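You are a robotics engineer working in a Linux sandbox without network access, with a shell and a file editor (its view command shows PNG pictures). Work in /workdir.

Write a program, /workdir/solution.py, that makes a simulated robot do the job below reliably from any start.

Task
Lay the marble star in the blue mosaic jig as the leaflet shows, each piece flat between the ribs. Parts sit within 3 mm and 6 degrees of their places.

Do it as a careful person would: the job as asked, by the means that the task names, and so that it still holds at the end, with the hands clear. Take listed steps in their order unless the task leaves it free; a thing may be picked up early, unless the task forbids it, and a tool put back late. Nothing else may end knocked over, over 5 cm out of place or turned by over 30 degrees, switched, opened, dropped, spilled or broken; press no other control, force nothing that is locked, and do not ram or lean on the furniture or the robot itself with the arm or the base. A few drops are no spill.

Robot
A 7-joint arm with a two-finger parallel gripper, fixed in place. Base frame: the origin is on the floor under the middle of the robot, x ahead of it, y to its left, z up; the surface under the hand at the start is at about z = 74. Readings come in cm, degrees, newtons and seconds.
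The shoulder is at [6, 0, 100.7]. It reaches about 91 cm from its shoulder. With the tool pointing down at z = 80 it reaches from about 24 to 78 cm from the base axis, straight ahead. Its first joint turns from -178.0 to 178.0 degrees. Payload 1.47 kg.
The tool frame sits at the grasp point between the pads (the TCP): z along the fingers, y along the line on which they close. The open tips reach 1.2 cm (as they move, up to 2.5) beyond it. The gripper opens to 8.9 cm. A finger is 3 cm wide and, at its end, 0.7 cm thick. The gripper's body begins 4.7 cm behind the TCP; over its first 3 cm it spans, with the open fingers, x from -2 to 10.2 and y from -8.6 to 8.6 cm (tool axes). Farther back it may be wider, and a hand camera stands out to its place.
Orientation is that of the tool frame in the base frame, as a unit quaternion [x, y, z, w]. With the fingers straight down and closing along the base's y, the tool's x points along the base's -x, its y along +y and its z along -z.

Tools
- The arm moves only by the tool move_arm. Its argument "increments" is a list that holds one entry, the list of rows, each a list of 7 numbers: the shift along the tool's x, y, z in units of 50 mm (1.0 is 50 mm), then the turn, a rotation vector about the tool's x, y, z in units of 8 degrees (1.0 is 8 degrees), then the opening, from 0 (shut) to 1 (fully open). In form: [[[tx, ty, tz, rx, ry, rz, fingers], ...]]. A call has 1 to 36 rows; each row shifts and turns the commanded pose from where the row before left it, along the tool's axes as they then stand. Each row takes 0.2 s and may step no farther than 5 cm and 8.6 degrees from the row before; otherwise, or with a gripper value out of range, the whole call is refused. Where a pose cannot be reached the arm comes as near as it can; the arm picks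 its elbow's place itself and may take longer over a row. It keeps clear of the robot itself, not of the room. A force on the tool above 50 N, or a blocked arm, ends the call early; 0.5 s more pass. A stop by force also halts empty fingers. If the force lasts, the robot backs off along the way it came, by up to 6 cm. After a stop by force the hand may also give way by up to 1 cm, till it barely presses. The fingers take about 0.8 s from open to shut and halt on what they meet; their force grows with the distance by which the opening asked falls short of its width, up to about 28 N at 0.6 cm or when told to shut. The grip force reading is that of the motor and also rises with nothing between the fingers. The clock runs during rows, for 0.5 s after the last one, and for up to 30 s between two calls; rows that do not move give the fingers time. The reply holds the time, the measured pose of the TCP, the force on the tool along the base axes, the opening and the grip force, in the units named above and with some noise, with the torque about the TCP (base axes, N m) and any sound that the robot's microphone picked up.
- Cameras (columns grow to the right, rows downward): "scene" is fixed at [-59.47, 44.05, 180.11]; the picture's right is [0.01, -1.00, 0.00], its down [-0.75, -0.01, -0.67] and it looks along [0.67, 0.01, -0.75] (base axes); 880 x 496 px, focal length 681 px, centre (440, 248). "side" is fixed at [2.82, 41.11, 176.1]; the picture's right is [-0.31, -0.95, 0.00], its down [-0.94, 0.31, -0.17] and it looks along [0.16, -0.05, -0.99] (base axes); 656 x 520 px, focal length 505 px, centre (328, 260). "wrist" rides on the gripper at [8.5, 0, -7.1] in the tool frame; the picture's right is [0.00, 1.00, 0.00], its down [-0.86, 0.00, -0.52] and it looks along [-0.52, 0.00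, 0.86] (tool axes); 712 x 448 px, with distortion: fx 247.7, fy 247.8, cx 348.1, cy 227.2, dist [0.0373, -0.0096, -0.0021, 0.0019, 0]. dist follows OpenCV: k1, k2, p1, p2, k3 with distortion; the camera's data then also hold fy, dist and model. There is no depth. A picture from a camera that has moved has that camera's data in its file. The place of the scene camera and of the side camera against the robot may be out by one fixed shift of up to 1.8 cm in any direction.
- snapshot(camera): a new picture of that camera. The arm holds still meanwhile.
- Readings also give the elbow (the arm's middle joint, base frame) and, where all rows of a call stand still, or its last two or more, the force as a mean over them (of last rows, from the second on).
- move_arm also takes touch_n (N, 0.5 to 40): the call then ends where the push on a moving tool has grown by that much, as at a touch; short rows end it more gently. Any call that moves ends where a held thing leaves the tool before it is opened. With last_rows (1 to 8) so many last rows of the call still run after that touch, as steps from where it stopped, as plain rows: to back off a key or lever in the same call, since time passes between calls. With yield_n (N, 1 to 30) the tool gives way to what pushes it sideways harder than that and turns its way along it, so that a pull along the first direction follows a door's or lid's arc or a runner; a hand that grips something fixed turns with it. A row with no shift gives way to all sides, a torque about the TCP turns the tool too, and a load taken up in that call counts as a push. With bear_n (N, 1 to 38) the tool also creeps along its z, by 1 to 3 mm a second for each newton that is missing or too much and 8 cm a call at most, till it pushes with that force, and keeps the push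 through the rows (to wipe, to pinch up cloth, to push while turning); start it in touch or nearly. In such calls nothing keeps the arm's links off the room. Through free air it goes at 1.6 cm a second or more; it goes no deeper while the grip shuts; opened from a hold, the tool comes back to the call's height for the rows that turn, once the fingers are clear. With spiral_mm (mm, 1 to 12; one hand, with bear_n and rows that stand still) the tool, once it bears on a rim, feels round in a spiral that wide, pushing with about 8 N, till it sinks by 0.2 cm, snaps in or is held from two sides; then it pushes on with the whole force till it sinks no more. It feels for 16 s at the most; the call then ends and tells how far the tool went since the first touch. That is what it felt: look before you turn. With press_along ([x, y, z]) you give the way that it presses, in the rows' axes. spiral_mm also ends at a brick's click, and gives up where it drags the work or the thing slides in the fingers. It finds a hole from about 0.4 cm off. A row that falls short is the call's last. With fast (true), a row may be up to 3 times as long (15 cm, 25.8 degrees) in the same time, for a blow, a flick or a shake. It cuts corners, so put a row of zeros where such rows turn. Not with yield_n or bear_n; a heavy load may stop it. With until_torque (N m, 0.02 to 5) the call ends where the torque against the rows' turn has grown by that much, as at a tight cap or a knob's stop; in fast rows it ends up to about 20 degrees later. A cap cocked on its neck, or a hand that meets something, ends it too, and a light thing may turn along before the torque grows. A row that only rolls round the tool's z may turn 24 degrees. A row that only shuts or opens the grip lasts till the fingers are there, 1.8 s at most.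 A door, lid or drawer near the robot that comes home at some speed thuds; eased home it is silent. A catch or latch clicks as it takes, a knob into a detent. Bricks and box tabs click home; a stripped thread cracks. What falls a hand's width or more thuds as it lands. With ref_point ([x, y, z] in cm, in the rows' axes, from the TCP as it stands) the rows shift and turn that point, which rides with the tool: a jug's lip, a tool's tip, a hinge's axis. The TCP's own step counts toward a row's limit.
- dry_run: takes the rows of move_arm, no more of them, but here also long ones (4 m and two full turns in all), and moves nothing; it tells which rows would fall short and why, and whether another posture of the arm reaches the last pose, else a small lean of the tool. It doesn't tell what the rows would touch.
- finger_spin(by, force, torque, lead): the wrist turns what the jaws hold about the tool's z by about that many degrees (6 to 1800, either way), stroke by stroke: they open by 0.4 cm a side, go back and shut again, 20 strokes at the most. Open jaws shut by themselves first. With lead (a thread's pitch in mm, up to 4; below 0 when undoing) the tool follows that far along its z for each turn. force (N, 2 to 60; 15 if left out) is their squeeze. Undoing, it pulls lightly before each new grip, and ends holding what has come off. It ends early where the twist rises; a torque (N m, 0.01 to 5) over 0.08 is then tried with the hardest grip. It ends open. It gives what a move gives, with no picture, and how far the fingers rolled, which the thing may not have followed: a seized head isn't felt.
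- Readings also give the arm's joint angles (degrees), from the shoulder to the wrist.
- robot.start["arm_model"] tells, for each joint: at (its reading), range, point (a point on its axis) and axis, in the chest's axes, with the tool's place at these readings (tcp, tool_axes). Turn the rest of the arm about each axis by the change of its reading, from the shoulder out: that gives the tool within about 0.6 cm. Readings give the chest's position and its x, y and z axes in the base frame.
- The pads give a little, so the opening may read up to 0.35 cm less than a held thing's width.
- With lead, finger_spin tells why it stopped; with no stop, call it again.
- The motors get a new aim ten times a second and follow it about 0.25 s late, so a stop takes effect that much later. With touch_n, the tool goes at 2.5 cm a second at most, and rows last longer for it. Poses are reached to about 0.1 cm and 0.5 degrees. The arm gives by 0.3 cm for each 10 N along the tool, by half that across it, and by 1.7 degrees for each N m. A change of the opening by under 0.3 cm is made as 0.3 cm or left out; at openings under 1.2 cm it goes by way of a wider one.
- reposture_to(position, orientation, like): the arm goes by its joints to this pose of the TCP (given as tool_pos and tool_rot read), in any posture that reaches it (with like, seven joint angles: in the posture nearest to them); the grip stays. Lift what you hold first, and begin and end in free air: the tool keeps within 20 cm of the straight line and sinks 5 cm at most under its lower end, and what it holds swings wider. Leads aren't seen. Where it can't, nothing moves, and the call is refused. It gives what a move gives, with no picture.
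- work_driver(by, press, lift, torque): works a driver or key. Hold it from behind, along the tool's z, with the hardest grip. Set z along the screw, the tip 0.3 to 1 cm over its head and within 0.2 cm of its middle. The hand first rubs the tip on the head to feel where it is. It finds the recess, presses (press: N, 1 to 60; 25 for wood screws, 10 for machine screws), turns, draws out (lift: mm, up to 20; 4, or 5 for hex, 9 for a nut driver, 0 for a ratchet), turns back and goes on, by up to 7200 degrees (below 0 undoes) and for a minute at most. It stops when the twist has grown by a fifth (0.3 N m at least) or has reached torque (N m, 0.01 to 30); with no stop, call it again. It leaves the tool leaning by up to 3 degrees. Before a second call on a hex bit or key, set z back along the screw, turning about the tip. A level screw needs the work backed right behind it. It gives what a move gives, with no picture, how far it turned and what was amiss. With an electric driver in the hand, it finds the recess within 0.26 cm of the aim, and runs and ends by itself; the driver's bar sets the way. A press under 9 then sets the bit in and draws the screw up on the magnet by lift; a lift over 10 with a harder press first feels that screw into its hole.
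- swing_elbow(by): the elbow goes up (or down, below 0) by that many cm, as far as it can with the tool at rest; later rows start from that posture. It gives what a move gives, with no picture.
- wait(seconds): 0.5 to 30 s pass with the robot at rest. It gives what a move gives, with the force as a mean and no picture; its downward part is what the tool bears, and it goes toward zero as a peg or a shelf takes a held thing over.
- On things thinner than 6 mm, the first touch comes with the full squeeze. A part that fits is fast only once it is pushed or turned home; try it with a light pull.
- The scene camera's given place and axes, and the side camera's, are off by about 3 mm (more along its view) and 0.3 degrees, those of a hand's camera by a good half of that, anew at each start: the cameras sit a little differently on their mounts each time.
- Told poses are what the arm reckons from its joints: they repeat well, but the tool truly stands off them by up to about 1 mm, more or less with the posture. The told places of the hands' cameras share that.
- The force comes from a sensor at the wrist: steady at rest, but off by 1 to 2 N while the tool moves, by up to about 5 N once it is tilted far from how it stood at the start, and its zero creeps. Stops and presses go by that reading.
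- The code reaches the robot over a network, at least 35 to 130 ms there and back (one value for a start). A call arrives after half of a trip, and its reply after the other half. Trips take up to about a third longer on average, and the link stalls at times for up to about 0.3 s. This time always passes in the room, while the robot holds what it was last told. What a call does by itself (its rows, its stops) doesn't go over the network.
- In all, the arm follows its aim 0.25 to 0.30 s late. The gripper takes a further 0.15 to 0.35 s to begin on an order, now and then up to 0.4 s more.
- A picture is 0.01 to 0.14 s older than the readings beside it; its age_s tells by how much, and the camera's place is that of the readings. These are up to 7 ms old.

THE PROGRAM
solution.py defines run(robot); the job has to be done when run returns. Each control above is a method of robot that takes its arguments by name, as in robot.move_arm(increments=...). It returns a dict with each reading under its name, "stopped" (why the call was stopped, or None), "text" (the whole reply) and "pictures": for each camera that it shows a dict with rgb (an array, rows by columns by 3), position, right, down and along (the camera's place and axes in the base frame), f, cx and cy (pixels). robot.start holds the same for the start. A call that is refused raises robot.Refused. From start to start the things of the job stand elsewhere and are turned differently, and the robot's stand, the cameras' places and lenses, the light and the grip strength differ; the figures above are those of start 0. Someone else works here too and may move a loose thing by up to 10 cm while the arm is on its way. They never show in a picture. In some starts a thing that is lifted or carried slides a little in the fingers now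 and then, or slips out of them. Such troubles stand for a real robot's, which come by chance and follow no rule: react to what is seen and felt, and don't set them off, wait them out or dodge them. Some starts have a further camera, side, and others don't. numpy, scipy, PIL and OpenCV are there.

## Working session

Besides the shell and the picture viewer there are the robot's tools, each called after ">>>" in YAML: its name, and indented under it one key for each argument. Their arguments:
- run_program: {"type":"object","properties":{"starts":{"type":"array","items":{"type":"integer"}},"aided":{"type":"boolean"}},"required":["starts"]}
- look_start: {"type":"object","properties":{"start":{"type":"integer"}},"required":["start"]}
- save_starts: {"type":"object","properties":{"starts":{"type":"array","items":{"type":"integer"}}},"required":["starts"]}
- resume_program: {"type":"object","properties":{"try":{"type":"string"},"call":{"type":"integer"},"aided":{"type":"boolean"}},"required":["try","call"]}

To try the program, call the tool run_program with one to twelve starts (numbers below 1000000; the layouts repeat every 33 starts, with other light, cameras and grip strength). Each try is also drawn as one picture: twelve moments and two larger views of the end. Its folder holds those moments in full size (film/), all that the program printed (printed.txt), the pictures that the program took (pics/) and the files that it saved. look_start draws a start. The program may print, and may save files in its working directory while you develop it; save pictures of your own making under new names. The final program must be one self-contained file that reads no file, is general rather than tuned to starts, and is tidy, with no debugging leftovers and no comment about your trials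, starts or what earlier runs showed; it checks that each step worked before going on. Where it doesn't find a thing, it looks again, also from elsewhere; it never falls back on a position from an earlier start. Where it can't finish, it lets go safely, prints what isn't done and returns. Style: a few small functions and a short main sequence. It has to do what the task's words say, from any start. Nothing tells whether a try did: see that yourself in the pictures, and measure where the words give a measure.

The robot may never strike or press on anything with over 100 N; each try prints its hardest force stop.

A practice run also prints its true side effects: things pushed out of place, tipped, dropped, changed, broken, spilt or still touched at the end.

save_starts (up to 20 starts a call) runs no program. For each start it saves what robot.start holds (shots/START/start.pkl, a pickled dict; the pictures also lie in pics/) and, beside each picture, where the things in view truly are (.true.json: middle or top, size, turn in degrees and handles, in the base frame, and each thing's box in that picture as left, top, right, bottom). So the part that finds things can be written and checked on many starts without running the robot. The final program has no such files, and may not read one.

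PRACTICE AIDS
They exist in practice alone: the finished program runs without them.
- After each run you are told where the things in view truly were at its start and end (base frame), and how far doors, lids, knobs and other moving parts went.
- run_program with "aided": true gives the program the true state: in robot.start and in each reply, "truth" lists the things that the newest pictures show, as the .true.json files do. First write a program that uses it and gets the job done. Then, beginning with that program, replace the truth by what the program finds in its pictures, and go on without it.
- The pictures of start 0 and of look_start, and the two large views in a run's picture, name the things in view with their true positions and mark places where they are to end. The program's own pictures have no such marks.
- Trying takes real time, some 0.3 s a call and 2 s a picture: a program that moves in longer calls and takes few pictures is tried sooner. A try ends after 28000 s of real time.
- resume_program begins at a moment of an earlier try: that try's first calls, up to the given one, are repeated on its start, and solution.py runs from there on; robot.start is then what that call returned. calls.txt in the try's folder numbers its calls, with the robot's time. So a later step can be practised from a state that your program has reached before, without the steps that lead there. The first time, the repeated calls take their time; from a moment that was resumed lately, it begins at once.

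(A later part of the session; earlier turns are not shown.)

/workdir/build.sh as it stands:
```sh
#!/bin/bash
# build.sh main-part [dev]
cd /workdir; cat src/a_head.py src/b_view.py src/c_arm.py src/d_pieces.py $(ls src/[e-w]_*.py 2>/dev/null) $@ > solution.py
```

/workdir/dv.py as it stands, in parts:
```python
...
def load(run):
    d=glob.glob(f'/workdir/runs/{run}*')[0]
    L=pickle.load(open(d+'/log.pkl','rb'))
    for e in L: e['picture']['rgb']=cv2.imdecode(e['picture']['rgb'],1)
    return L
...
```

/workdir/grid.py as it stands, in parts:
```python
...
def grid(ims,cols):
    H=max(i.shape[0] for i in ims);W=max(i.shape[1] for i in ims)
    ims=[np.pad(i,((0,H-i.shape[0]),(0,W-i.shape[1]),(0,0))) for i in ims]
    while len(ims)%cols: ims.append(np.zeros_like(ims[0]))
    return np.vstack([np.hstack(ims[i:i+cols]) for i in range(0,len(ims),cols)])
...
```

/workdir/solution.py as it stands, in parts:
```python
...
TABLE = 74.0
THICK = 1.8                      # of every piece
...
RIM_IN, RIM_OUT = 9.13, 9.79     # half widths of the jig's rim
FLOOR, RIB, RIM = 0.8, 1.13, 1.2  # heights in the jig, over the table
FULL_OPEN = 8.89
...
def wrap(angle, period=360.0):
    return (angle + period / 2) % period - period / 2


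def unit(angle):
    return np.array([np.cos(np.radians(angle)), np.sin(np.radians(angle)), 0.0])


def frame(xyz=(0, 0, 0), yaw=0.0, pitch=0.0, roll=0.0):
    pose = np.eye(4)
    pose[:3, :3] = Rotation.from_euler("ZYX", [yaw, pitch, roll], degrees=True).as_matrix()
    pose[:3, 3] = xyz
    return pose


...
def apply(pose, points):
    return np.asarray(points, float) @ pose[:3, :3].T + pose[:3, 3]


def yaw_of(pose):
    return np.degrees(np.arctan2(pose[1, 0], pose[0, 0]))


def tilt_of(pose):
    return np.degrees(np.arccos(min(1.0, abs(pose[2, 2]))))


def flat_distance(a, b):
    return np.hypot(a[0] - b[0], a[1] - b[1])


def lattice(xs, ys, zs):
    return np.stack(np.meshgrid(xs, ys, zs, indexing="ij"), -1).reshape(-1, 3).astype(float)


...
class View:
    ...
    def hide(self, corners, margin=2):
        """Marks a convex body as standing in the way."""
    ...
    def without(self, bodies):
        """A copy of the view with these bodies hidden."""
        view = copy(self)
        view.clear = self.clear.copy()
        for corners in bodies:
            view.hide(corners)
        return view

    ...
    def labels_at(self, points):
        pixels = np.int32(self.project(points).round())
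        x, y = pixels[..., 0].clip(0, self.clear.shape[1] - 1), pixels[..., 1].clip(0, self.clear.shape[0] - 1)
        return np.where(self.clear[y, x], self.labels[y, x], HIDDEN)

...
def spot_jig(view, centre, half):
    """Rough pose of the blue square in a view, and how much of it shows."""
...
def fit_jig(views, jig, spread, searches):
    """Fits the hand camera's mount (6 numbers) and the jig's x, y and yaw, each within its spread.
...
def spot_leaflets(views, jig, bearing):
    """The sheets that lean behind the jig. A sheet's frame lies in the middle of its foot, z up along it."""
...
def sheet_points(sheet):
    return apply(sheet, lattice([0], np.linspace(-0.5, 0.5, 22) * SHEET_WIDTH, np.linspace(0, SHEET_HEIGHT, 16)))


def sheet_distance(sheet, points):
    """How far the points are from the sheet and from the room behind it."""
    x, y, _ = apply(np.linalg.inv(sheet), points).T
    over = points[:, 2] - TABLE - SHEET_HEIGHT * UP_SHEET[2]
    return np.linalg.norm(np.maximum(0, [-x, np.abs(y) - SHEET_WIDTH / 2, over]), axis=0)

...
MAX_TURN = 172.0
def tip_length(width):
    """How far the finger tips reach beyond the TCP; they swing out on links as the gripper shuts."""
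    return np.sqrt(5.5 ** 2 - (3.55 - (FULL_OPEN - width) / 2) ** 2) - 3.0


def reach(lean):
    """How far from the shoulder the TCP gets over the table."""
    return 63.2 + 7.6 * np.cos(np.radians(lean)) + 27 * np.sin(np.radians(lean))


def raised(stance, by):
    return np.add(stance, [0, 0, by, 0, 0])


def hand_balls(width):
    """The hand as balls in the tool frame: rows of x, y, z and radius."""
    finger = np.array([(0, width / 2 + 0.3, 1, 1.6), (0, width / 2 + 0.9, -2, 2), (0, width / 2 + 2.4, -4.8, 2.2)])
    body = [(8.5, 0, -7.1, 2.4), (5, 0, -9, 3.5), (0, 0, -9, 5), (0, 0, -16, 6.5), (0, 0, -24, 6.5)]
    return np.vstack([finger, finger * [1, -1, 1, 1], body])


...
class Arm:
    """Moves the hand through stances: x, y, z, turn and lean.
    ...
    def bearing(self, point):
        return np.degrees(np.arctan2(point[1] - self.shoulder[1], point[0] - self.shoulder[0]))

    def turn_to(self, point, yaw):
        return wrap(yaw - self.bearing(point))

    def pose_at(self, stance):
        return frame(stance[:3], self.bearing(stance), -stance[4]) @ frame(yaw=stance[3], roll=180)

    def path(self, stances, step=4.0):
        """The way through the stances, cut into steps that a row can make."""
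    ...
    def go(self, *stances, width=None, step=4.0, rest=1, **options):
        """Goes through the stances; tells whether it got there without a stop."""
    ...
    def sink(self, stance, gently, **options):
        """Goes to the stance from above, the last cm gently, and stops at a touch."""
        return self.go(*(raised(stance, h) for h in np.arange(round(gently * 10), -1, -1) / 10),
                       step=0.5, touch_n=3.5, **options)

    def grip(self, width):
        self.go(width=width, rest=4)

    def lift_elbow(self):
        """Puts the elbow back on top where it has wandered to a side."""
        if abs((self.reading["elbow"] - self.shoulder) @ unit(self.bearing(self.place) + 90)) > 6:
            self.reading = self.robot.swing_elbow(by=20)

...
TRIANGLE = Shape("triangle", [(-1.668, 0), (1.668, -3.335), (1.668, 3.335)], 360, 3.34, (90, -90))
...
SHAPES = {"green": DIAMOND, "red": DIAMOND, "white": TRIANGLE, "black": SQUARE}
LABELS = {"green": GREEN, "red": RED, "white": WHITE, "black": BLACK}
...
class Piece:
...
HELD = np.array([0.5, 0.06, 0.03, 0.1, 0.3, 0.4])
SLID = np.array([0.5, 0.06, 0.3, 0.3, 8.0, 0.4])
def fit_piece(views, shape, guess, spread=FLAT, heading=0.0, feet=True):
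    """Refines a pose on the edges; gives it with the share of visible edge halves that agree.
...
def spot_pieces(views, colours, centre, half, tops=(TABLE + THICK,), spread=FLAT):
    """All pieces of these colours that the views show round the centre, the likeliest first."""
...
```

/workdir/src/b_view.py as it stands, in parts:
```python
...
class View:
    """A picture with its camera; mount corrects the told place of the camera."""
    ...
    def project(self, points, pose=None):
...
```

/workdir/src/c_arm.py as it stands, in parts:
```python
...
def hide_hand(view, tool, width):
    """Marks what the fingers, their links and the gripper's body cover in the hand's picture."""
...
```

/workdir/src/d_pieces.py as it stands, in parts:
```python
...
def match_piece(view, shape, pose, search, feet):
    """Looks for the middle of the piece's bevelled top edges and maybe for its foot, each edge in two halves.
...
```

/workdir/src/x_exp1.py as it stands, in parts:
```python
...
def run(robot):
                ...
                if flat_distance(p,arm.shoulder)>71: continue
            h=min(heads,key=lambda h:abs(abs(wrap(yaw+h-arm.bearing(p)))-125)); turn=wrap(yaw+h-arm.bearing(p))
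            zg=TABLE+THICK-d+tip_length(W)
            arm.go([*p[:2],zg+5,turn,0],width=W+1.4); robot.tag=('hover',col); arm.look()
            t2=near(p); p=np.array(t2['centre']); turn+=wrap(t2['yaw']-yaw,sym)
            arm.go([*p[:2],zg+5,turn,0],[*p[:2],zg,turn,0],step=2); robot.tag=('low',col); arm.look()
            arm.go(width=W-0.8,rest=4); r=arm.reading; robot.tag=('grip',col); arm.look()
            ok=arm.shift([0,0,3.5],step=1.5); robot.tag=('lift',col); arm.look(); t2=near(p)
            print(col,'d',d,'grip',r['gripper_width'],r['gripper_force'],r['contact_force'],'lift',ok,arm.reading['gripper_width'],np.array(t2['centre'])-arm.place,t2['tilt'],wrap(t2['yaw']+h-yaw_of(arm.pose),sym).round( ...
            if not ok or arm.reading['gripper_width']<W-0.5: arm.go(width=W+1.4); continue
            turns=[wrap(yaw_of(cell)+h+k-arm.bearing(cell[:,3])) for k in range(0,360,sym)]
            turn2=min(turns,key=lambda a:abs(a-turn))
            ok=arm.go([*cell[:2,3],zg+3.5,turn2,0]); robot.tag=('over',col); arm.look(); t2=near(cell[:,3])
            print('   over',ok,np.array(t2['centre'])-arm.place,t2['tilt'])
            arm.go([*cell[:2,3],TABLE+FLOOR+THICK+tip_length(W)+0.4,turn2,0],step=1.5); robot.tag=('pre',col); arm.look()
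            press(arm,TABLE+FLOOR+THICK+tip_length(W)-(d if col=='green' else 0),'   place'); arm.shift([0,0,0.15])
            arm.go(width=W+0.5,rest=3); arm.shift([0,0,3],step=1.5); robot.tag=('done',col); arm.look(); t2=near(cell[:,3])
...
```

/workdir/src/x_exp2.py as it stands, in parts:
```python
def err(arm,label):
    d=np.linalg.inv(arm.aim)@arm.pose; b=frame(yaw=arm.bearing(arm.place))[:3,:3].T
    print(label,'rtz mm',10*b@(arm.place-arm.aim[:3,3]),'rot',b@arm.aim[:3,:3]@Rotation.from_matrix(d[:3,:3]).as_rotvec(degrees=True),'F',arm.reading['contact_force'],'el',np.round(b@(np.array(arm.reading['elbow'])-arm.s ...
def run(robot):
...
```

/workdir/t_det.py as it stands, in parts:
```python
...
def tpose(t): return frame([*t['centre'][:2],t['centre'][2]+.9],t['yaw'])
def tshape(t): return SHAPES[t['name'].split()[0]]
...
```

View /workdir/v/a.png

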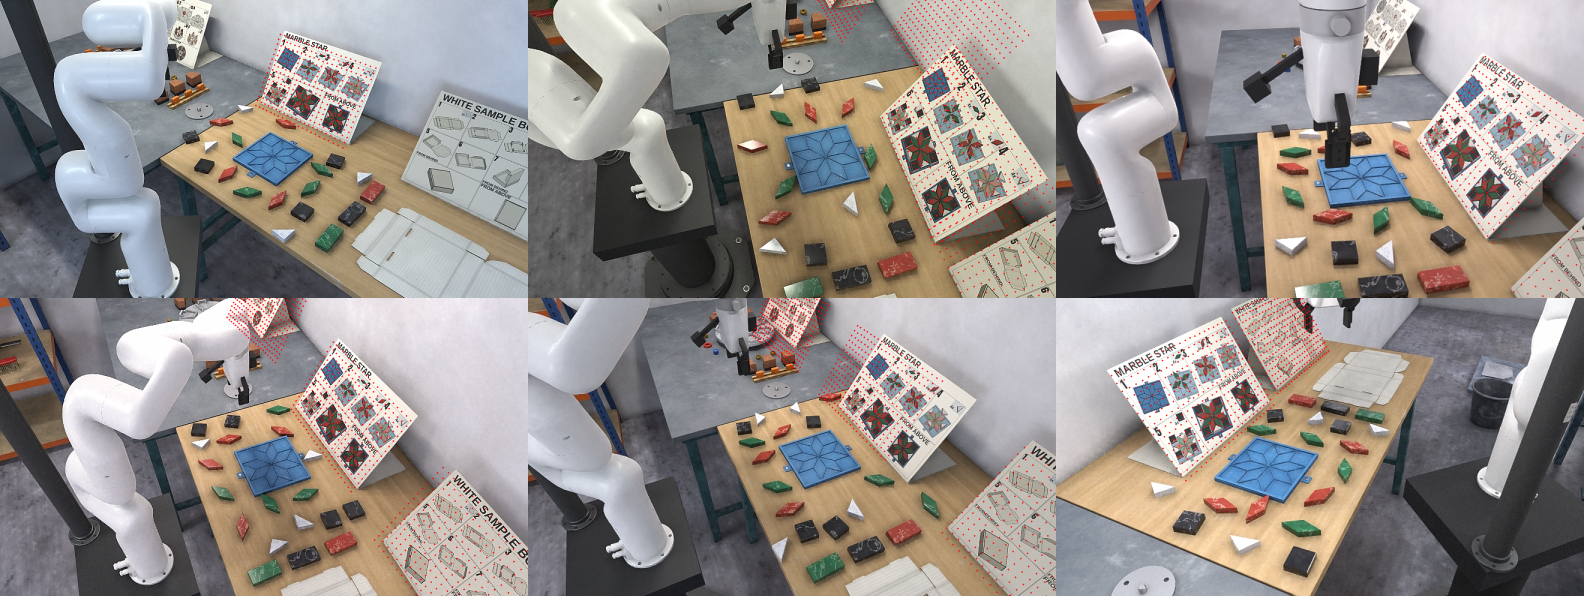

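```bash
cd /workdir; cat > src/e_job.py <<'EOF'

# ---------------------------------------------------------------- the star

# Colour, distance and direction of a cell from the middle of the jig, and its yaw; each comes four times.
RINGS = (("green", 4.989, 22.5, 22.5), ("red", 4.989, 67.5, 67.5), ("white", 7.35, 0, 0), ("black", 9.218, 45, 0))
SEATED = TABLE + FLOOR + THICK   # top of a piece in its cell
DEEP, SHALLOW = 1.05, 0.6        # grip depths; a shallow grip keeps the fingers over the laid neighbours
HOVER = TABLE + 9.5              # TCP height for looks at a piece and for ways with an empty hand
RAISED_TOPS = TABLE + THICK + np.array([0, 0.6, 1.15, 1.8, 2.6])


class Stuck(Exception):
    """The job can't go on."""


@dataclass(eq=False)
class Cell:
    colour: str
    local: np.ndarray
    filled: bool = False


@dataclass(eq=False)
class Hold:
    """A piece in the hand: the tool's x in the piece's frame, and the piece's pose in the tool's."""
    piece: Piece
    heading: float
    local: np.ndarray


def finger_prints(shape, heading):
    """Where the two open fingers come down, in the piece's frame."""
    across = shape.width / 2 + np.linspace(0.5, 1.5, 4)
    return [apply(frame(yaw=heading), lattice(np.linspace(-1.6, 1.6, 6), side * across, [0])) for side in (1, -1)]


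class Job:
    def __init__(self, robot):
        self.arm = Arm(robot)
        self.jig = None
        self.sag = 0.0           # how much higher the arm reads than the tool truly is
        self.sheets = []
        self.loose = []          # pieces seen outside their cells
        self.blocked = []        # tool poses at which the fingers met something
        self.spare = []          # places on the table from which a piece was taken
        self.surveys = 0
        self.cells = [Cell(colour, frame(yaw=quarter) @ frame(distance * unit(way) + [0, 0, FLOOR + THICK], yaw))
                      for colour, distance, way, yaw in RINGS for quarter in (0, 90, 180, 270)]

    def empty(self, colour):
        return [cell for cell in self.cells if cell.colour == colour and not cell.filled]

    def on_jig(self, points, margin=0.0):
        return np.abs(apply(np.linalg.inv(self.jig), points)[..., :2]).max(-1) < RIM_OUT + margin

    def height(self, tips, width):
        """The TCP height that puts the finger tips at that true height."""
        return tips + tip_length(width) + self.sag

    # ------------------------------------------------------------ getting about

    def room(self, stances, width):
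        """The least distance between the hand and the leaflets on the way through the stances."""
        balls = hand_balls(width)
        points = np.array([apply(self.arm.pose_at(s), balls[:, :3]) for s in self.arm.path(stances, 2.0)])
        return min([np.min(sheet_distance(sheet, points.reshape(-1, 3)).reshape(len(points), -1) - balls[:, 3])
                    for sheet in self.sheets], default=99)

    def drawn_back(self, stance):
        """The stance moved so far in front of the leaflets that the hand can turn freely."""
        stance = np.array(stance, float)
        for sheet in self.sheets:
            away = unit(yaw_of(sheet))
            if sheet_distance(sheet, stance[None, :3])[0] < 25:
                stance[:3] -= away * max(0, (stance[:3] - sheet[:3, 3]) @ away + 13)
        return stance

    def travel(self, goal, width=None, **options):
        """Lifts the hand, then goes to the goal, round the leaflets where needed."""
        width = self.arm.width if width is None else width
        up = raised(self.arm.stance, max(0, min(goal[2], HOVER) - self.arm.stance[2]))
        routes = ([up, goal], [up, self.drawn_back(up), self.drawn_back(goal), goal])
        route = max(routes, key=lambda r: min(3, self.room(r, max(width, self.arm.width))))
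        return self.arm.go(*route, width=width, **options)

    def look(self):
        view = self.arm.look()
        for sheet in self.sheets:
            view.hide(sheet_points(sheet))
        return view

    def look_from(self, stance):
        self.travel(stance, FULL_OPEN)
        return self.look()

    def by_jig(self, out, left, up, turn, lean=0):
        """A stance counted from the jig, as the shoulder sees it."""
        return np.r_[apply(frame(self.jig[:3, 3], self.arm.bearing(self.jig[:3, 3])), [out, left, up]), turn, lean]

    def feel(self, pose):
        """Touches with shut fingers at the pose; gives how much higher the surface is than the pose."""
        stance = np.r_[pose[:2, 3], self.height(pose[2, 3], 0), self.nearest_turn(pose, 90), 0]
        self.travel(raised(stance, 2.5), 0, rest=2)
        self.arm.sink(raised(stance, -0.5), 1.0, rest=2)
        return self.arm.place[2] - stance[2]

    def nearest_turn(self, pose, period, heading=0.0):
        """The turn nearest to the present one that sets the tool's x along the heading, give or take periods."""
        turns = [self.arm.turn_to(pose[:3, 3], yaw_of(pose) + heading + k) for k in range(0, 360, period)]
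        return min(turns, key=lambda turn: abs(turn - self.arm.stance[3]) + 999 * (abs(turn) > MAX_TURN))

    # ------------------------------------------------------------ looking round

    def find_jig(self):
        """Finds the jig roughly from afar, then exactly from close by, along with the hand camera's mount."""
        arm = self.arm
        for way in (None, 0, 45, -45, 90):
            if way is not None:
                arm.go([*(arm.shoulder + 42 * unit(way))[:2], TABLE + 34, 90, 0])
            score, self.jig = max((spot_jig(arm.look(camera), arm.shoulder[:2] + (25, 0), 65)
                                   for camera in ("scene", "wrist")), key=lambda found: found[0])
            if score > 0.6 and self.measure_jig():
                return
        raise Stuck("the blue jig was not found")

    def measure_jig(self):
        self.arm.mount = np.zeros(6)
        sense = np.sign(self.arm.stance[3]) or 1
        score, jig = spot_jig(self.look_from(self.by_jig(0, 0, 20, 135 * sense)), self.jig[:2, 3], 20)
        if score < 0.6:
            return False
        self.jig = jig
        views = [self.look_from(self.by_jig(*(side * unit(turn * sense + 90))[:2], up, turn * sense))
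                 for turn, side, up in ((135, 6, 13), (45, -6, 10), (-45, 6, 13), (-135, -6, 10))]
        self.jig, self.arm.mount, found = fit_jig(views, jig, np.r_[[0.3] * 6, 2, 2, 5], (7, 5, 3, 2, 1.5))
        print("DEV jig", self.jig[:2, 3], round(yaw_of(self.jig), 2), self.arm.mount, round(found, 2))
        return found > 0.35

    def feel_floor(self):
        poses = [self.jig @ cell.local @ frame([0, 0, -THICK]) for cell in self.empty("black")]
        above = self.feel(min(poses, key=lambda pose: flat_distance(pose[:3, 3], self.arm.shoulder)))
        self.sag = above if abs(above) < 0.3 else 0.0
        print("DEV sag", round(above, 3))

    def lookouts(self):
        """Stances to look over the table from; later rounds come closer and from other sides."""
        if self.surveys % 3 == 0:
            return [self.by_jig(out, left, 28, 0, 20) for out, left in ((-12, -4), (3, 16), (3, -24))]
        stances = []
        for way in np.arange(0, 360, 60) + 30 * self.surveys:
            places = [self.by_jig(*(distance * unit(way))[:2], 20, turn)
                      for distance in (22, 16, 10, 0) for turn in ((90, 0, -90), (-90, 150, 90))[self.surveys % 2]]
            stances += [s for s in places if 25 < flat_distance(s, self.arm.shoulder) < reach(0) - 5
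                        and self.room([s], FULL_OPEN) > 4][:1]
        return stances

    def survey(self):
        """Looks over the table for the leaflets and for the pieces that are still to be laid."""
        views = [self.look_from(stance) for stance in self.lookouts()]
        if not self.sheets:
            self.sheets = spot_leaflets(views, self.jig, self.arm.bearing(self.jig[:3, 3]))
            views = [view.without(map(sheet_points, self.sheets)) for view in views]
            print("DEV sheets", [np.r_[s[:2, 3], yaw_of(s)].round(1) for s in self.sheets])
        colours = [colour for colour in SHAPES if self.empty(colour)]
        self.loose = [p for p in spot_pieces(views, colours, self.jig[:2, 3], 46) if not self.on_jig(p.place)]
        self.surveys += 1
        print("DEV survey", [(p.colour[0], *p.place[:2].round(), round(p.score, 2)) for p in self.loose])

    # ------------------------------------------------------------ taking a piece

    def grips(self, piece, view=None):
        """The ways to take the piece from straight above, the best first: (cost, heading, stance)."""
        if flat_distance(piece.place, self.arm.shoulder) > reach(0):
            return []
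        shape, ways = piece.shape, []
        view = view and view.without([apply(piece.pose, shape.body)])
        for heading in shape.grips:
            turn = self.arm.turn_to(piece.place, yaw_of(piece.pose) + heading)
            stance = np.r_[piece.place[:2], self.height(piece.place[2] - DEEP, shape.width), turn, 0]
            tool, room = self.arm.pose_at(stance), self.room([stance], shape.width + 1.5)
            tried = any(flat_distance(b[:3, 3], stance) < 1.5 and abs(b[:3, 1] @ tool[:3, 1]) > 0.95 for b in self.blocked)
            if abs(turn) > MAX_TURN or room < 1 or tried:
                continue
            prints = [apply(piece.pose, points) for points in finger_prints(shape, heading)]
            crowd = 0.5 * max(self.on_jig(points, 0.2).mean() for points in prints)
            if view:
                crowd += max(np.isin(view.labels_at(points), list(LABELS.values())).mean() for points in prints)
            swing = abs(turn - self.arm.stance[3]) + 2 * self.best_cell(piece, heading, turn)[0]
            ways.append((swing / 400 + max(0, 4 - room) / 2 + 4 * crowd, heading, stance))
        return sorted(ways, key=lambda way: way[0])

    def best_cell(self, piece, heading, turn):
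        """The empty cell that the held piece gets to with the least swing: (swing, cell, turn there)."""
        ways = []
        for cell in self.empty(piece.colour):
            pose = self.jig @ cell.local
            for k in range(0, 360, piece.shape.period):
                there = self.arm.turn_to(pose[:3, 3], yaw_of(pose) + heading + k)
                ways.append((abs(there - turn) + 3 * max(0, abs(there) - 135) + 999 * (abs(there) > MAX_TURN), cell, there))
        return min(ways, key=lambda way: way[0])

    def lean_for(self, point, extra):
        return next((lean for lean in range(20, 55, 5) if reach(lean) > flat_distance(point, self.arm.shoulder) + extra), 55)

    def viewpoint(self, piece):
        """A stance that has the piece in the middle of the hand's picture."""
        ways = self.grips(piece)
        if ways:
            return np.r_[piece.place[:2], piece.place[2] + HOVER - TABLE - THICK, ways[0][2][3:]]
        lean = self.lean_for(piece.place, 0)
        back = frame(yaw=self.arm.bearing(piece.place), pitch=-lean)[:3, 2]
        stances = [np.r_[piece.place + distance * back, 0, lean] for distance in (10, 14, 20, 28)]
        return max(stances, key=lambda stance: min(2, self.room([stance], FULL_OPEN)))

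    def examine(self, piece):
        """Looks at a piece from close by; gives it as it now lies (or None) and the view."""
        for _ in range(3):
            stance = self.viewpoint(piece)
            view = self.look_from(stance)
            found = spot_pieces([view], [piece.colour], piece.place[:2], 11)
            found = [p for p in found if p.score > 0.45 and not self.on_jig(p.place)]
            seen = min(found, key=lambda p: flat_distance(p.place, piece.place), default=None)
            print("DEV examine", piece.colour, piece.place, seen and (seen.place, round(yaw_of(seen.pose), 1), round(seen.score, 2)))
            if seen is None or flat_distance(seen.place, piece.place) < 2.5:
                return seen, view
            piece = seen
        return None, view

    def rake(self, piece):
        """Pulls a piece toward the robot with the tips of the half open fingers."""
        arm, shape = self.arm, piece.shape
        middle = apply(piece.pose, shape.middle)
        axes = frame([*middle[:2], TABLE], arm.bearing(middle))
        outline = apply(np.linalg.inv(axes) @ piece.pose, np.vstack([shape.border, shape.corners]))
        behind = outline[np.abs(outline[:, 1]) > 0.5, 0].max()
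        lean = self.lean_for(middle, behind + 2.5)
        corner = apply(axes, [behind + 0.7 + 1.2 * np.tan(np.radians(lean)), 0, 0.6 + self.sag])
        start = np.r_[corner - arm.pose_at([*corner, 0, lean])[:3, :3] @ [-1.5, 0, tip_length(2.0)], 0, lean]
        length = np.clip(flat_distance(middle, arm.shoulder) - reach(0) + 4.5, 5, 10)
        ends = [start - np.r_[length * unit(arm.bearing(middle) + way), 0, 0] for way in (0, 15, -15, 30, -30)]
        end = max(ends, key=lambda end: min(2.5, self.room([(start + end) / 2, end], 2.0)))
        print("DEV rake", start, end, self.room([start], 2.0), self.room([start, end], 2.0))
        if self.room([start, end], 2.0) > 0.3 and self.travel(raised(start, 4), 2.0) and arm.sink(start, 0):
            arm.go(end, step=0.5, touch_n=8)
        moved = arm.stance - start
        arm.go(arm.stance + np.r_[0.4 * axes[:2, 0], 0, 0, 0], raised(arm.stance, 5))
        return Piece(piece.colour, frame([*moved[:2], 0]) @ piece.pose, piece.score)

    def take(self, piece, heading, stance):
        """Grips the piece; gives the hold, or None where that failed."""
        arm, shape = self.arm, piece.shape
        deep = all(cell.colour == "green" for cell in self.cells if cell.filled) and piece.colour == "green"
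        stance = raised(stance, 0 if deep else DEEP - SHALLOW)
        self.travel(raised(stance, 3.5), shape.width + 1.4)
        if not arm.sink(stance, 0.4):
            arm.go(raised(arm.stance, 0.05))
        if arm.place[2] < self.height(piece.place[2] - 0.42, shape.width):
            arm.grip(shape.width - 0.8)
            print("DEV grip", arm.opening, arm.reading["gripper_force"], arm.reading["contact_force"], "depth", round(self.height(piece.place[2], shape.width) - arm.place[2], 2))
            if abs(arm.opening - shape.width) < 0.4:
                along = (piece.place - arm.place) @ arm.pose[:3, 0]
                local = frame([along, 0, arm.place[2] - self.sag - piece.place[2]], roll=180) @ frame(yaw=-heading)
                return Hold(piece, heading, local)
            arm.grip(shape.width + 1.4)
        else:
            self.blocked.append(arm.pose)
        print("DEV take failed")
        arm.go(raised(arm.stance, 4))
        return None

    # ------------------------------------------------------------ laying it

    def holds(self, hold):
        return abs(self.arm.opening - hold.piece.shape.width) < 0.4

    def held_pose(self, hold):
        return frame([0, 0, -self.sag]) @ self.arm.pose @ hold.local

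    def sight(self, hold):
        """From one picture: the held piece's pose (None where it isn't clear) and the jig's."""
        view, shape, guess = self.look(), hold.piece.shape, self.held_pose(hold)
        pose, agreement = fit_piece([view], shape, guess, HELD, hold.heading)
        if agreement < 0.7:
            shifts = lattice(np.arange(-1.2, 1.3, 0.3), [0], [0, -0.25]) @ (guess @ frame(yaw=hold.heading))[:3, :3].T
            pose, agreement = max((fit_piece([view], shape, frame(shift) @ guess, SLID, hold.heading) for shift in shifts),
                                  key=lambda fit: fit[1])
        bodies = [apply(pose, shape.body)] + [apply(self.jig @ cell.local, SHAPES[cell.colour].body)
                                              for cell in self.cells if cell.filled]
        jig, _, found = fit_jig([view.without(bodies)], self.jig, np.r_[[1e-3] * 6, 0.05, 0.05, 0.2], (3, 2))
        print("DEV sight", (np.linalg.inv(self.arm.pose) @ pose)[:3, 3] - (np.linalg.inv(self.arm.pose) @ guess)[:3, 3], "tilt", round(tilt_of(pose), 1), "agree", round(agreement, 2), "jig", (jig - self.jig)[:2, 3], round(yaw_of(jig) - yaw_of(self.jig), 2), round(found, 2))
        return (pose if agreement > 0.6 and tilt_of(pose) < 4 else None), jig

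    def carry(self, hold, place, turn):
        """Brings the held piece over a place, low but clear of all others; tells whether it is still held."""
        z = self.arm.place[2] - self.held_pose(hold)[2, 3] + SEATED + THICK + 0.7
        self.arm.go(np.r_[self.arm.stance[:2], z, self.arm.stance[3:]], step=1.5)
        return self.holds(hold) and self.travel(np.r_[place[:2], z, turn, 0], step=3.0) and self.holds(hold)

    def lower(self, hold, cell):
        """Lines the held piece up with the cell and lowers it; tells whether it got down."""
        arm, shape = self.arm, hold.piece.shape
        for _ in range(3):
            pose, jig = self.sight(hold)
            if pose is None:
                return False
            goal, over = jig @ cell.local, arm.stance
            swing = frame(yaw=wrap(yaw_of(goal) - yaw_of(pose), shape.period))
            place = goal[:3, 3] + apply(swing, arm.place - pose[:3, 3])
            if any(other.filled and other.colour != "green" for other in self.cells) or cell.colour != "green":
                place[2] = max(place[2], self.height(SEATED, shape.width))
            stance = np.r_[place + [0, 0, 0.07], over[3], 0]
            stance[3] += wrap(yaw_of(swing @ arm.pose) - yaw_of(arm.pose_at(stance)))
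            arm.go(np.r_[stance[:2], over[2], stance[3:]])
            arm.sink(stance, 0.4)
            print("DEV lower", arm.place - stance[:3], arm.reading["stopped"])
            if not self.holds(hold):
                return False
            if arm.place[2] < stance[2] + 0.15:
                return True
            arm.go(over, step=1.0)
        return False

    def let_go(self, hold):
        self.arm.go(width=hold.piece.shape.width + 0.6, rest=3)
        self.arm.go(raised(self.arm.stance, 2.5), step=1.5)

    def square_up(self, cell):
        """Shuts the fingers round a piece that sits on a rib, just over its neighbours, from each side in turn."""
        pose, shape = self.jig @ cell.local, SHAPES[cell.colour]
        for normal in shape.normals[:3 if shape is TRIANGLE else 2]:
            low, high = (shape.corners @ normal).min(), (shape.corners @ normal).max()
            side = pose @ frame(normal * (low + high) / 2, np.degrees(np.arctan2(normal[1], normal[0])) + 90)
            stance = np.r_[side[:2, 3], self.height(SEATED + 0.05, high - low), self.nearest_turn(side, 180), 0]
            self.travel(raised(stance, 2.5), high - low + 1.6)
            if self.arm.sink(stance, 0.4):
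                self.arm.grip(high - low + 0.05)
                self.arm.grip(high - low + 1.0)

    def settle(self, cell):
        """Feels whether the piece lies flat in the cell, and helps it off a rib."""
        for tries in range(3):
            above = self.feel(self.jig @ cell.local @ frame(SHAPES[cell.colour].middle))
            print("DEV feel", cell.colour, round(above, 3))
            if abs(above) < 0.11 or above < 0 or tries == 2:
                return abs(above) < 0.11
            self.square_up(cell)

    def put_back(self, hold):
        """Sets a badly held piece down where a piece was taken from."""
        place = min(self.spare, key=lambda spot: flat_distance(spot, self.arm.place))
        if self.carry(hold, place, place[3]):
            self.arm.sink(np.r_[place[:2], self.height(TABLE + THICK - DEEP - 0.2, hold.piece.shape.width), place[3:]], 1.5)
            self.let_go(hold)

    def lay(self, piece):
        """One try at bringing a piece to a cell; where it ends elsewhere, it is noted there."""
        piece, view = self.examine(piece)
        if piece is None:
            return
        self.loose = [p for p in self.loose if flat_distance(p.place, piece.place) > 3]
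        ways = self.grips(piece, view)
        if not ways:
            self.loose.append(self.rake(piece))
            return
        _, heading, stance = ways[0]
        hold = self.take(piece, heading, stance)
        if hold is None:
            self.loose.append(piece)
            return
        self.spare.append(stance)
        _, cell, turn = self.best_cell(piece, heading, stance[3])
        if self.carry(hold, (self.jig @ cell.local)[:3, 3], turn) and self.lower(hold, cell):
            self.let_go(hold)
            cell.filled = self.settle(cell)
        elif self.holds(hold):
            self.put_back(hold)
        if not cell.filled:
            print("DEV stray", self.arm.place)
            self.loose.append(Piece(piece.colour, frame([*self.arm.place[:2], TABLE + THICK], yaw_of(self.held_pose(hold))), 1.0))

    def lay_all(self, colour):
        for _ in range(24):
            if not self.empty(colour):
                return
            pieces = [p for p in self.loose if p.colour == colour]
            if pieces:
                piece = max(pieces, key=lambda p: min(p.score, 0.5) - flat_distance(p.place, self.jig[:3, 3]) / 500)
                self.loose.remove(piece)
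                self.arm.lift_elbow()
                self.lay(piece)
            elif self.surveys < 6:
                self.survey()
        print("DEV gave up", colour)


def run(robot):
    job = Job(robot)
    job.find_jig()
    job.survey()
    job.feel_floor()
    for colour in SHAPES:
        job.lay_all(colour)
    job.look_from(job.by_jig(0, 0, 14, 90))
    job.look_from(job.by_jig(-5, 0, 22, 0))
EOF
cat > src/z_dev.py <<'EOF'

import pickle as _pickle, time as _time, sys as _sys
np.set_printoptions(precision=2,suppress=True,linewidth=200,legacy='1.25') if int(np.__version__[0])>1 else np.set_printoptions(precision=2,suppress=True,linewidth=200)
class _Spy:
    def __init__(s, robot):
        s.r=robot; s.start=robot.start; s.Refused=robot.Refused; s.log=[]; s.last=robot.start; s.n=0
    def __getattr__(s, name):
        f=getattr(s.r,name)
        def call(**kw):
            r=f(**kw); s.n+=1
            fr=_sys._getframe(1); names=[]
            while fr and fr.f_code.co_name!='run':
                if fr.f_code.co_name not in('go','look','look_from','<listcomp>','<genexpr>','lay','lay_all'): names.append(fr.f_code.co_name)
                fr=fr.f_back
            tag='/'.join(names[::-1])
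            if name=='snapshot':
                p=dict(r['pictures'][kw['camera']]); p['rgb']=cv2.imencode('.png',np.asarray(p['rgb']))[1]
                s.log.append(dict(n=s.n,tag=tag,camera=kw['camera'],picture=p,truth=r.get('truth'),reading={k:v for k,v in s.last.items() if k not in('pictures','truth','text','arm_model')}))
                if hasattr(s,'job'): s.log[-1]['job']=dict(jig=s.job.jig,mount=s.job.arm.mount,sag=s.job.sag,sheets=s.job.sheets,filled=[c.filled for c in s.job.cells])
            elif 'tool_pos' in r:
                s.last=r
                s.calls.write(f"{s.n} {tag} {r['clock']} {r['tool_pos']} w{r['gripper_width']} g{r['gripper_force']} F{r['contact_force']} {np.round(r['joint angles']).astype(int)} {r['stopped'] or ''} {[l for l in r['text'].splitlines() if 'sound' in l or 'hear' in l or 'short' in l] or ''}\n"); s.calls.flush()
            return r
        return call
_run=run
_init=Job.__init__
def _init2(self,robot): _init(self,robot); robot.job=self
Job.__init__=_init2
def run(robot):
    global SPY
    SPY=_Spy(robot); SPY.calls=open('moves.txt','w'); t=_time.time()
    import builtins
    out=open('out.txt','w')
    globals()['print']=lambda *a,**k: (builtins.print(f'[{SPY.n}]',*a,**k,file=out),out.flush())
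    try: _run(SPY)
    finally:
        _pickle.dump(SPY.log,open('log.pkl','wb')); SPY.calls.close(); print('real s',round(_time.time()-t),'cpu',round(_time.process_time()))
EOF
./build.sh src/z_dev.py; python -c "import solution"; python -m pyflakes solution.py 2>/dev/null | head
```

```text
(no output)
```

>>> run_program:
  starts: [0]
  aided: true

```text
start 0: the program ran to its end; ended at 906 s after 507 calls; force stops 0; side effects: none; picture: runs/007_start0/film.png
truly, at the start (base frame, cm): green marble diamond middle [11.3, 40.3, 74.9], turned 146.0 degrees; red marble diamond middle [16.5, 58.8, 74.9], turned 132.0 degrees; green marble diamond middle [40.2, 33.0, 74.9], turned 51.0 degrees; red marble diamond middle [49.6, 45.4, 74.9], turned 125.0 degrees; green marble diamond middle [46.7, 38.6, 74.9], turned 134.0 degrees; red marble diamond middle [28.2, 24.1, 74.9], turned 49.0 degrees; green marble diamond middle [26.0, 32.5, 74.9], turned -156.0 degrees; red marble diamond middle [15.2, 28.6, 74.9], turned 147.0 degrees; white marble triangle middle [12.4, 51.6, 74.9], turned -176.0 degrees; white marble triangle middle [33.3, 19.3, 74.9], turned 147.0 degrees; white marble triangle middle [35.2, 62.3, 74.9], turned 36.0 degrees; white marble triangle middle [64.1, 44.9, 74.9], turned 80.0 degrees; black marble square middle [-0.2, 55.0, 74.9], turned 154.0 degrees; black marble square middle [42.0, 22.1, 74.9], turned 120.0 degrees; black marble square middle [26.9, 59.5, 74.9], turned 105.0 degrees; black marble square middle [54.5, 30.6, 74.9], turned -56.0 degrees
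truly, at the end (base frame, cm): green marble diamond middle [27.8, 47.8, 75.7], turned 158.0 degrees; red marble diamond middle [30.5, 50.6, 75.7], turned 113.0 degrees; green marble diamond middle [30.6, 41.3, 75.7], turned 67.0 degrees; red marble diamond middle [34.3, 41.4, 75.7], turned 112.0 degrees; green marble diamond middle [37.1, 43.9, 75.7], turned -22.0 degrees; red marble diamond middle [37.1, 47.9, 75.7], turned 22.0 degrees; green marble diamond middle [34.4, 50.5, 75.7], turned -112.0 degrees; red marble diamond middle [28.0, 44.1, 75.7], turned -158.0 degrees; white marble triangle middle [27.3, 51.1, 75.7], turned 135.0 degrees; white marble triangle middle [27.3, 40.6, 75.7], turned -135.0 degrees; white marble triangle middle [37.7, 51.2, 75.7], turned 45.0 degrees; white marble triangle middle [37.7, 40.7, 75.7], turned -45.0 degrees; black marble square middle [-0.2, 55.0, 74.9], turned 154.0 degrees; black marble square middle [31.3, 35.9, 76.1], turned -135.0 degrees; black marble square middle [41.8, 45.9, 75.7], turned -45.0 degrees; black marble square middle [26.6, 32.4, 74.9], turned -39.0 degrees
```

```bash
cd /workdir; cut -c1-200 runs/007_start0/out.txt | sed 's/DEV //' | head -150
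```

```text
[12] jig [32.45 45.91] -44.86 [0.13 0.01 0.07 0.06 0.12 0.08] 0.8
[18] sheets [array([40.8, 64. , 46.1]), array([86.3, 18.7, 44.1])]
[18] survey [('g', 11.0, 40.0, 0.97), ('g', 40.0, 33.0, 0.97), ('r', 50.0, 46.0, 0.92), ('w', 35.0, 62.0, 0.91), ('r', 15.0, 29.0, 0.9), ('g', 26.0, 32.0, 0.9), ('w', 12.0, 52.0, 0.86), ('r', 28.0
[20] sag 0.013
[23] examine green [25.95 32.5  75.8 ] (array([26.05, 32.51, 75.8 ]), 23.7, 0.86)
[26] grip 3.4 27.3 [0.0, -0.4, 0.1] depth 1.04
[29] sight [-0.13  0.06  0.32] tilt 1.3 agree 0.95 jig [ 0.06 -0.05] -0.05 0.41
[31] lower [ 0.04 -0.01 -0.02] None
[35] feel green 0.02
[38] examine green [40.29 33.16 75.8 ] (array([40.31, 33.09, 75.8 ]), 51.3, 0.87)
[41] grip 3.4 27.8 [-0.2, 0.5, 0.4] depth 1.02
[44] sight [-0.04  0.07  0.01] tilt 0.3 agree 0.78 jig [ 0.04 -0.04] -0.0 0.42
[46] lower [ 0.06 -0.01  0.01] None
[50] feel green 0.02
[52] examine green [46.68 38.83 75.8 ] (array([46.71, 38.64, 75.8 ]), 134.6, 0.98)
[55] take failed
[58] examine green [46.71 38.64 75.8 ] (array([42.96, 35.03, 75.8 ]), 139.3, 0.99)
[60] examine green [42.96 35.03 75.8 ] (array([42.94, 34.98, 75.8 ]), 139.0, 0.96)
[63] grip 3.4 27.3 [-0.1, 1.4, 2.9] depth 0.96
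[66] sight [ 0.14 -0.08  0.01] tilt 0.2 agree 0.75 jig [ 0.04 -0.  ] -0.06 0.52
[68] lower [-0.01  0.01  0.38] stopped in row 9: the force on the tool changed by as much as was asked; the commanded pose now lies on the row's line, as far along as the tool got
[70] sight [ 0.19 -0.03  0.01] tilt 0.1 agree 0.75 jig [0.04 0.  ] -0.04 0.45
[72] lower [-0.   -0.    0.39] stopped in row 9: the force on the tool changed by as much as was asked; the commanded pose now lies on the row's line, as far along as the tool got
[74] sight [ 0.13 -0.07  0.01] tilt 0.1 agree 0.75 jig [0.04 0.01] -0.05 0.51
[76] lower [0.01 0.02 0.4 ] stopped in row 8: the force on the tool changed by as much as was asked; the commanded pose now lies on the row's line, as far along as the tool got
[82] stray [26.01 32.51 80.43]
[84] examine green [26.01 32.51 75.8 ] (array([26.11, 32.48, 75.8 ]), 24.4, 0.86)
[87] grip 3.4 26.9 [0.0, 0.1, 0.2] depth 1.03
[90] sight [-0.08  0.    0.  ] tilt 0.3 agree 0.77 jig [-0.01 -0.03] 0.04 0.4
[92] lower [-0.   -0.01 -0.07] None
[96] feel green -0.01
[98] examine green [11.34 40.39 75.8 ] (array([11.35, 40.33, 75.8 ]), 145.9, 0.95)
[101] grip 3.44 27.1 [-0.3, 0.3, 0.6] depth 1.05
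[104] sight [-0.15 -0.    0.01] tilt 0.0 agree 0.89 jig [ 0. -0.] 0.07 0.32
[106] lower [-0.01  0.02 -0.01] None
[110] feel green 0.0
[112] examine red [49.6  45.55 75.8 ] (array([49.63, 45.44, 75.8 ]), 125.0, 0.8)
[115] grip 3.4 27.0 [0.4, -0.7, 0.5] depth 0.6
[118] sight [ 0.02  0.04 -0.02] tilt 0.0 agree 0.9 jig [0.05 0.03] -0.19 0.18
[120] lower [-0.02 -0.04  0.01] None
[124] feel red 0.0
[126] examine red [16.43 58.92 75.8 ] (array([17.19, 58.48, 75.8 ]), 132.4, 0.52)
[129] grip 3.4 27.7 [0.4, 0.2, 0.4] depth 0.6
[132] sight [-0.58  0.03 -0.22] tilt 1.1 agree 0.94 jig [-0.   -0.03] -0.03 0.28
[134] lower [ 0.05 -0.   -0.06] None
[138] feel red 0.0
[140] examine red [28.18 24.18 75.8 ] (array([28.23, 24.11, 75.8 ]), 48.6, 0.85)
[143] grip 3.4 27.3 [0.3, 0.3, 0.0] depth 0.65
[145] stray [32.16 35.03 80.87]
[147] examine red [32.16 35.03 75.8 ] (array([30.6 , 28.72, 75.8 ]), 48.7, 0.94)
[149] examine red [30.6  28.72 75.8 ] (array([30.61, 28.72, 75.8 ]), 48.9, 0.96)
[152] grip 3.4 27.7 [0.4, 0.5, 0.0] depth 0.54
[155] sight [ 0.    0.06 -0.01] tilt 0.3 agree 0.81 jig [ 0.01 -0.05] -0.02 0.3
[157] lower [-0.02  0.02 -0.04] None
[161] feel red -0.02
[163] examine red [15.23 28.64 75.8 ] (array([15.23, 28.57, 75.8 ]), 146.5, 0.89)
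[166] grip 3.4 27.2 [0.3, -0.1, 0.2] depth 0.63
[169] sight [ 0.    0.09 -0.02] tilt 0.2 agree 0.87 jig [ 0.01 -0.02] -0.01 0.18
[171] lower [-0.05  0.01 -0.01] None
[175] feel red 0.01
[177] examine white [35.13 62.47 75.8 ] (array([35.13, 62.39, 75.8 ]), 36.2, 0.87)
[180] grip 3.32 26.7 [0.2, 0.3, 0.1] depth 0.52
[183] sight [ 0.07  0.04 -0.  ] tilt 0.3 agree 0.92 jig [ 0.03 -0.04] 0.02 0.22
[185] lower [-0.01  0.01 -0.01] None
[189] feel white -0.01
[192] examine white [12.31 51.56 75.8 ] (array([12.38, 51.53, 75.8 ]), -175.7, 0.91)
[195] grip 3.32 27.6 [0.0, 0.5, 0.6] depth 0.55
[198] sight [ 0.1   0.09 -0.  ] tilt 0.2 agree 0.93 jig [0.03 0.  ] -0.02 0.24
[200] lower [ 0.   -0.    0.05] None
[204] feel white 0.02
[206] examine white [33.33 19.34 75.8 ] (array([33.3, 19.3, 75.8]), 146.9, 0.91)
[209] grip 3.32 27.7 [0.2, 0.0, 0.3] depth 0.59
[212] sight [-0.02  0.02 -0.  ] tilt 0.2 agree 0.89 jig [0.03 0.  ] 0.03 0.19
[214] lower [-0.01 -0.04 -0.06] None
[218] feel white 0.0
[220] examine white [64.13 45.05 75.8 ] (array([64.14, 44.91, 75.8 ]), 80.8, 0.78)
[220] rake [67.99 48.4  77.47  0.   20.  ] [62.02 43.74 77.47  0.   20.  ] 3.56388863388631 3.2707866306875726
[226] examine white [58.17 40.25 75.8 ] (array([60.46, 41.59, 75.8 ]), 40.4, 0.93)
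[228] examine white [60.46 41.59 75.8 ] (array([60.46, 41.61, 75.8 ]), 40.3, 0.89)
[231] grip 3.32 27.6 [-0.2, 0.0, 2.5] depth 0.56
[234] sight [0.11 0.02 0.  ] tilt 0.1 agree 0.92 jig [ 0.02 -0.01] -0.05 0.19
[236] lower [0.01 0.04 0.01] None
[240] feel white 0.0
[242] examine black [26.84 59.64 75.8 ] (array([26.86, 59.56, 75.8 ]), 14.7, 0.57)
[245] grip 5.0 27.8 [0.3, 0.4, 0.3] depth 0.5
[248] sight [ 0.99 -0.01  0.07] tilt 3.3 agree 0.86 jig [0.   0.01] -0.08 0.17
[250] lower [-0.05 -0.04  1.21] stopped in row 4: the force on the tool changed by as much as was asked; the commanded pose now lies on the row's line, as far along as the tool got
[252] sight [ 1.03  0.06 -0.1 ] tilt 2.9 agree 0.85 jig [0.03 0.01] -0.06 0.17
[254] lower [ 0.   -0.01  1.22] stopped in row 4: the force on the tool changed by as much as was asked; the commanded pose now lies on the row's line, as far along as the tool got
[256] sight [ 1.06  0.04 -0.16] tilt 1.1 agree 0.86 jig [0.02 0.02] -0.1 0.18
[258] lower [0.03 0.06 1.19] stopped in row 4: the force on the tool changed by as much as was asked; the commanded pose now lies on the row's line, as far along as the tool got
[264] stray [12.36 51.44 80.06]
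[266] examine black [12.36 51.44 75.8 ] (array([12.43, 51.52, 75.8 ]), 5.0, 0.94)
[269] grip 5.0 27.3 [0.2, 0.0, 0.4] depth 0.59
[272] sight [0.95 0.09 0.32] tilt 5.4 agree 0.85 jig [-0.07 -0.01] 0.09 0.17
[277] stray [49.67 45.42 80.03]
[279] examine black [49.67 45.42 75.8 ] (array([49.66, 45.42, 75.8 ]), 57.8, 0.68)
[282] grip 5.0 27.7 [0.4, 0.3, 0.2] depth 0.6
[285] sight [0.89 0.02 0.36] tilt 13.1 agree 0.82 jig [ 0.03 -0.08] -0.12 0.15
[290] stray [49.61 45.43 80.  ]
[292] examine black [49.61 45.43 75.8 ] (array([49.66, 45.44, 75.8 ]), 57.5, 0.7)
[295] grip 5.0 27.2 [0.4, 0.6, 0.2] depth 0.58
[298] sight [-0.04  0.    0.01] tilt 0.2 agree 0.73 jig [ 0.01 -0.07] -0.22 0.16
[300] lower [-0.02 -0.01  0.01] None
[304] feel black 0.0
[306] examine black [42.12 22.2  75.8 ] (array([42.09, 22.09, 75.8 ]), 30.4, 0.9)
[309] grip 5.0 27.8 [0.5, 0.3, 0.1] depth 0.6
[312] sight [1.01 0.07 0.14] tilt 3.3 agree 0.91 jig [ 0.   -0.05] 0.09 0.05
[314] lower [0.06 0.05 1.12] stopped in row 4: the force on the tool changed by as much as was asked; the commanded pose now lies on the row's line, as far along as the tool got
[316] sight [1.03 0.04 0.1 ] tilt 2.2 agree 0.89 jig [ 0.03 -0.05] 0.11 0.08
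[318] lower [ 0.01 -0.01  1.09] stopped in row 4: the force on the tool changed by as much as was asked; the commanded pose now lies on the row's line, as far along as the tool got
[320] sight [1.02 0.05 0.18] tilt 4.7 agree 0.91 jig [ 0.   -0.05] 0.13 0.11
[325] stray [26.06 32.42 79.93]
[327] examine black [26.06 32.42 75.8 ] (array([26.15, 32.43, 75.8 ]), 47.2, 0.84)
[330] grip 5.0 27.8 [0.0, -0.5, 0.1] depth 0.59
[333] sight [0.81 0.1  0.08] tilt 6.0 agree 0.93 jig [-0.1   0.01] 0.18 0.07
[338] stray [26.13 32.41 79.92]
[340] examine black [26.13 32.41 75.8 ] (array([26.19, 32.42, 75.8 ]), 47.5, 0.83)
[343] grip 5.0 26.8 [-0.1, -1.2, 3.2] depth 0.52
[346] sight [ 0.87  0.1  -0.08] tilt 7.5 agree 0.9 jig [-0.05 -0.09] -0.23 0.06
[351] stray [26.16 32.37 80.06]
[353] examine black [26.16 32.37 75.8 ] (array([26.26, 32.45, 75.8 ]), 47.9, 0.85)
[356] grip 5.0 27.8 [-0.1, -0.2, 0.0] depth 0.59
[359] sight [0.75 0.04 0.11] tilt 4.8 agree 0.95 jig [-0.1  -0.05] -0.12 0.05
[364] stray [26.25 32.45 79.97]
[366] examine black [26.25 32.45 75.8 ] (array([26.3 , 32.41, 75.8 ]), 48.6, 0.81)
[369] grip 5.0 27.3 [-0.4, -1.4, 3.8] depth 0.55
[372] sight [0.8  0.07 0.05] tilt 5.2 agree 0.84 jig [-0.07 -0.06] -0.25 0.07
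[377] stray [26.32 32.43 80.04]
[379] examine black [26.32 32.43 75.8 ] (array([26.36, 32.42, 75.8 ]), 48.8, 0.82)
[382] grip 5.0 27.3 [-0.2, 0.4, 0.6] depth 0.59
[385] sight [ 0.91  0.04 -0.21] tilt 6.4 agree 0.77 jig [-0.12  0.05] 0.19 0.07
[390] stray [26.4  32.4  80.02]
[392] examine black [26.4 32.4 75.8] (array([26.51, 32.48, 75.8 ]), 49.0, 0.84)
[395] grip 5.0 27.5 [-0.6, 0.5, 0.3] depth 0.56
[397] stray [32.5  36.67 80.79]
[399] examine black [32.5  36.67 75.8 ] None
[401] examine black [54.55 30.77 75.8 ] (array([54.59, 30.61, 75.8 ]), 34.7, 0.81)
[404] grip 5.0 27.1 [0.2, 0.1, -0.1] depth 0.64
[407] sight [ 1.06 -0.02 -0.27] tilt 9.1 agree 0.87 jig [-0.04 -0.02] -0.09 0.06
[412] stray [26.51 32.47 80.24]
[414] examine black [26.51 32.47 75.8 ] (array([26.57, 32.44, 75.8 ]), 49.8, 0.46)
[417] grip 5.0 27.1 [0.2, 0.4, 0.3] depth 0.63
[420] sight [0.82 0.07 0.02] tilt 5.7 agree 0.88 jig [-0.08 -0.05] -0.26 0.07
[425] stray [26.56 32.51 79.99]
[427] examine black [26.56 32.51 75.8 ] None
[429] examine black [-0.27 55.1  75.8 ] None
[431] examine black [54.94 19.67 75.8 ] (array([55.05, 19.24, 75.8 ]), 42.3, 0.5)
[434] grip 4.2 0.5 [-0.6, 0.5, 0.4] depth 0.6
[435] take failed
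```

```bash
cd /workdir; cat > tt.py <<'EOF'
from t_det2 import *
def view(e):
    j=e['job']; v=View(e['picture'],j['mount']); hide_hand(v,tool(e['reading']),e['reading']['gripper_width'])
    for s in j['sheets']: v.hide(sheet_points(s))
    return v
def nearest(e,col=None):
    T=tool(e['reading']); return min((t for t in e['truth'] if col is None or t['name'].startswith(col)),key=lambda t:np.linalg.norm(np.array(t['centre'])-T[:3,3]))
def crop(e,v,sh,P,S=4,half=(60,85),m=None,P2=None):
    c=v.project(P[:3,3]-[0,0,.5]).astype(int); o=np.maximum(c-half,0); im=img(e,(*o,*(o+2*np.array(half))),S)
    for Q,cols in ((P,((0,255,255),(255,255,0))),(P2,((255,0,255),(255,0,255)))):
      if Q is None: continue
      for dz,col in zip((0,THICK),cols):
        for a,s in zip(sh.corners,sh.sides):
            for u in (v.project(apply(Q,a+np.linspace(0,1,10)[:,None]*s-[0,0,dz]))-o+.5)*S: cv2.circle(im,(int(u[0]),int(u[1])),1,col,-1)
    if m is not None:
        for r in m:
            u=(r[3:5]-o+.5)*S; cv2.circle(im,(int(u[0]),int(u[1])),3,(0,0,255) if r[7]>0 else (255,0,255),-1)
    return im
def crops(run,ns,S=3,cols=4,feet=True,**k):
    E={e['n']:e for e in load(run)}; ims=[]
    for n in ns:
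        e=E[n]; v=view(e); t=nearest(e); P=tpose(t); print(n,t['name'],(np.linalg.inv(tool(e['reading']))@P)[:3,3],t['tilt'])
        ims.append(crop(e,v,tshape(t),P,S,m=match_piece(v,tshape(t),P,3,feet),**k))
    cv2.imwrite('v/a.png',grid(ims,cols))
EOF
python -c "
from tt import *
crops('007',[29,66,132,248,272,312,298,126],S=3)"
```

```text
29 green marble diamond [-0.13  0.03  1.78] 0
66 green marble diamond [ 0.01 -0.    1.71] 0
132 red marble diamond [-0.79  0.02  1.83] 0
248 black marble square [-0.    0.03  1.77] 0
272 black marble square [-0.09  0.02  1.74] 0
312 black marble square [0.   0.01 1.69] 0
298 black marble square [-0.03  0.06  1.7 ] 0
126 red marble diamond [0.1  0.16 7.64] 0
```

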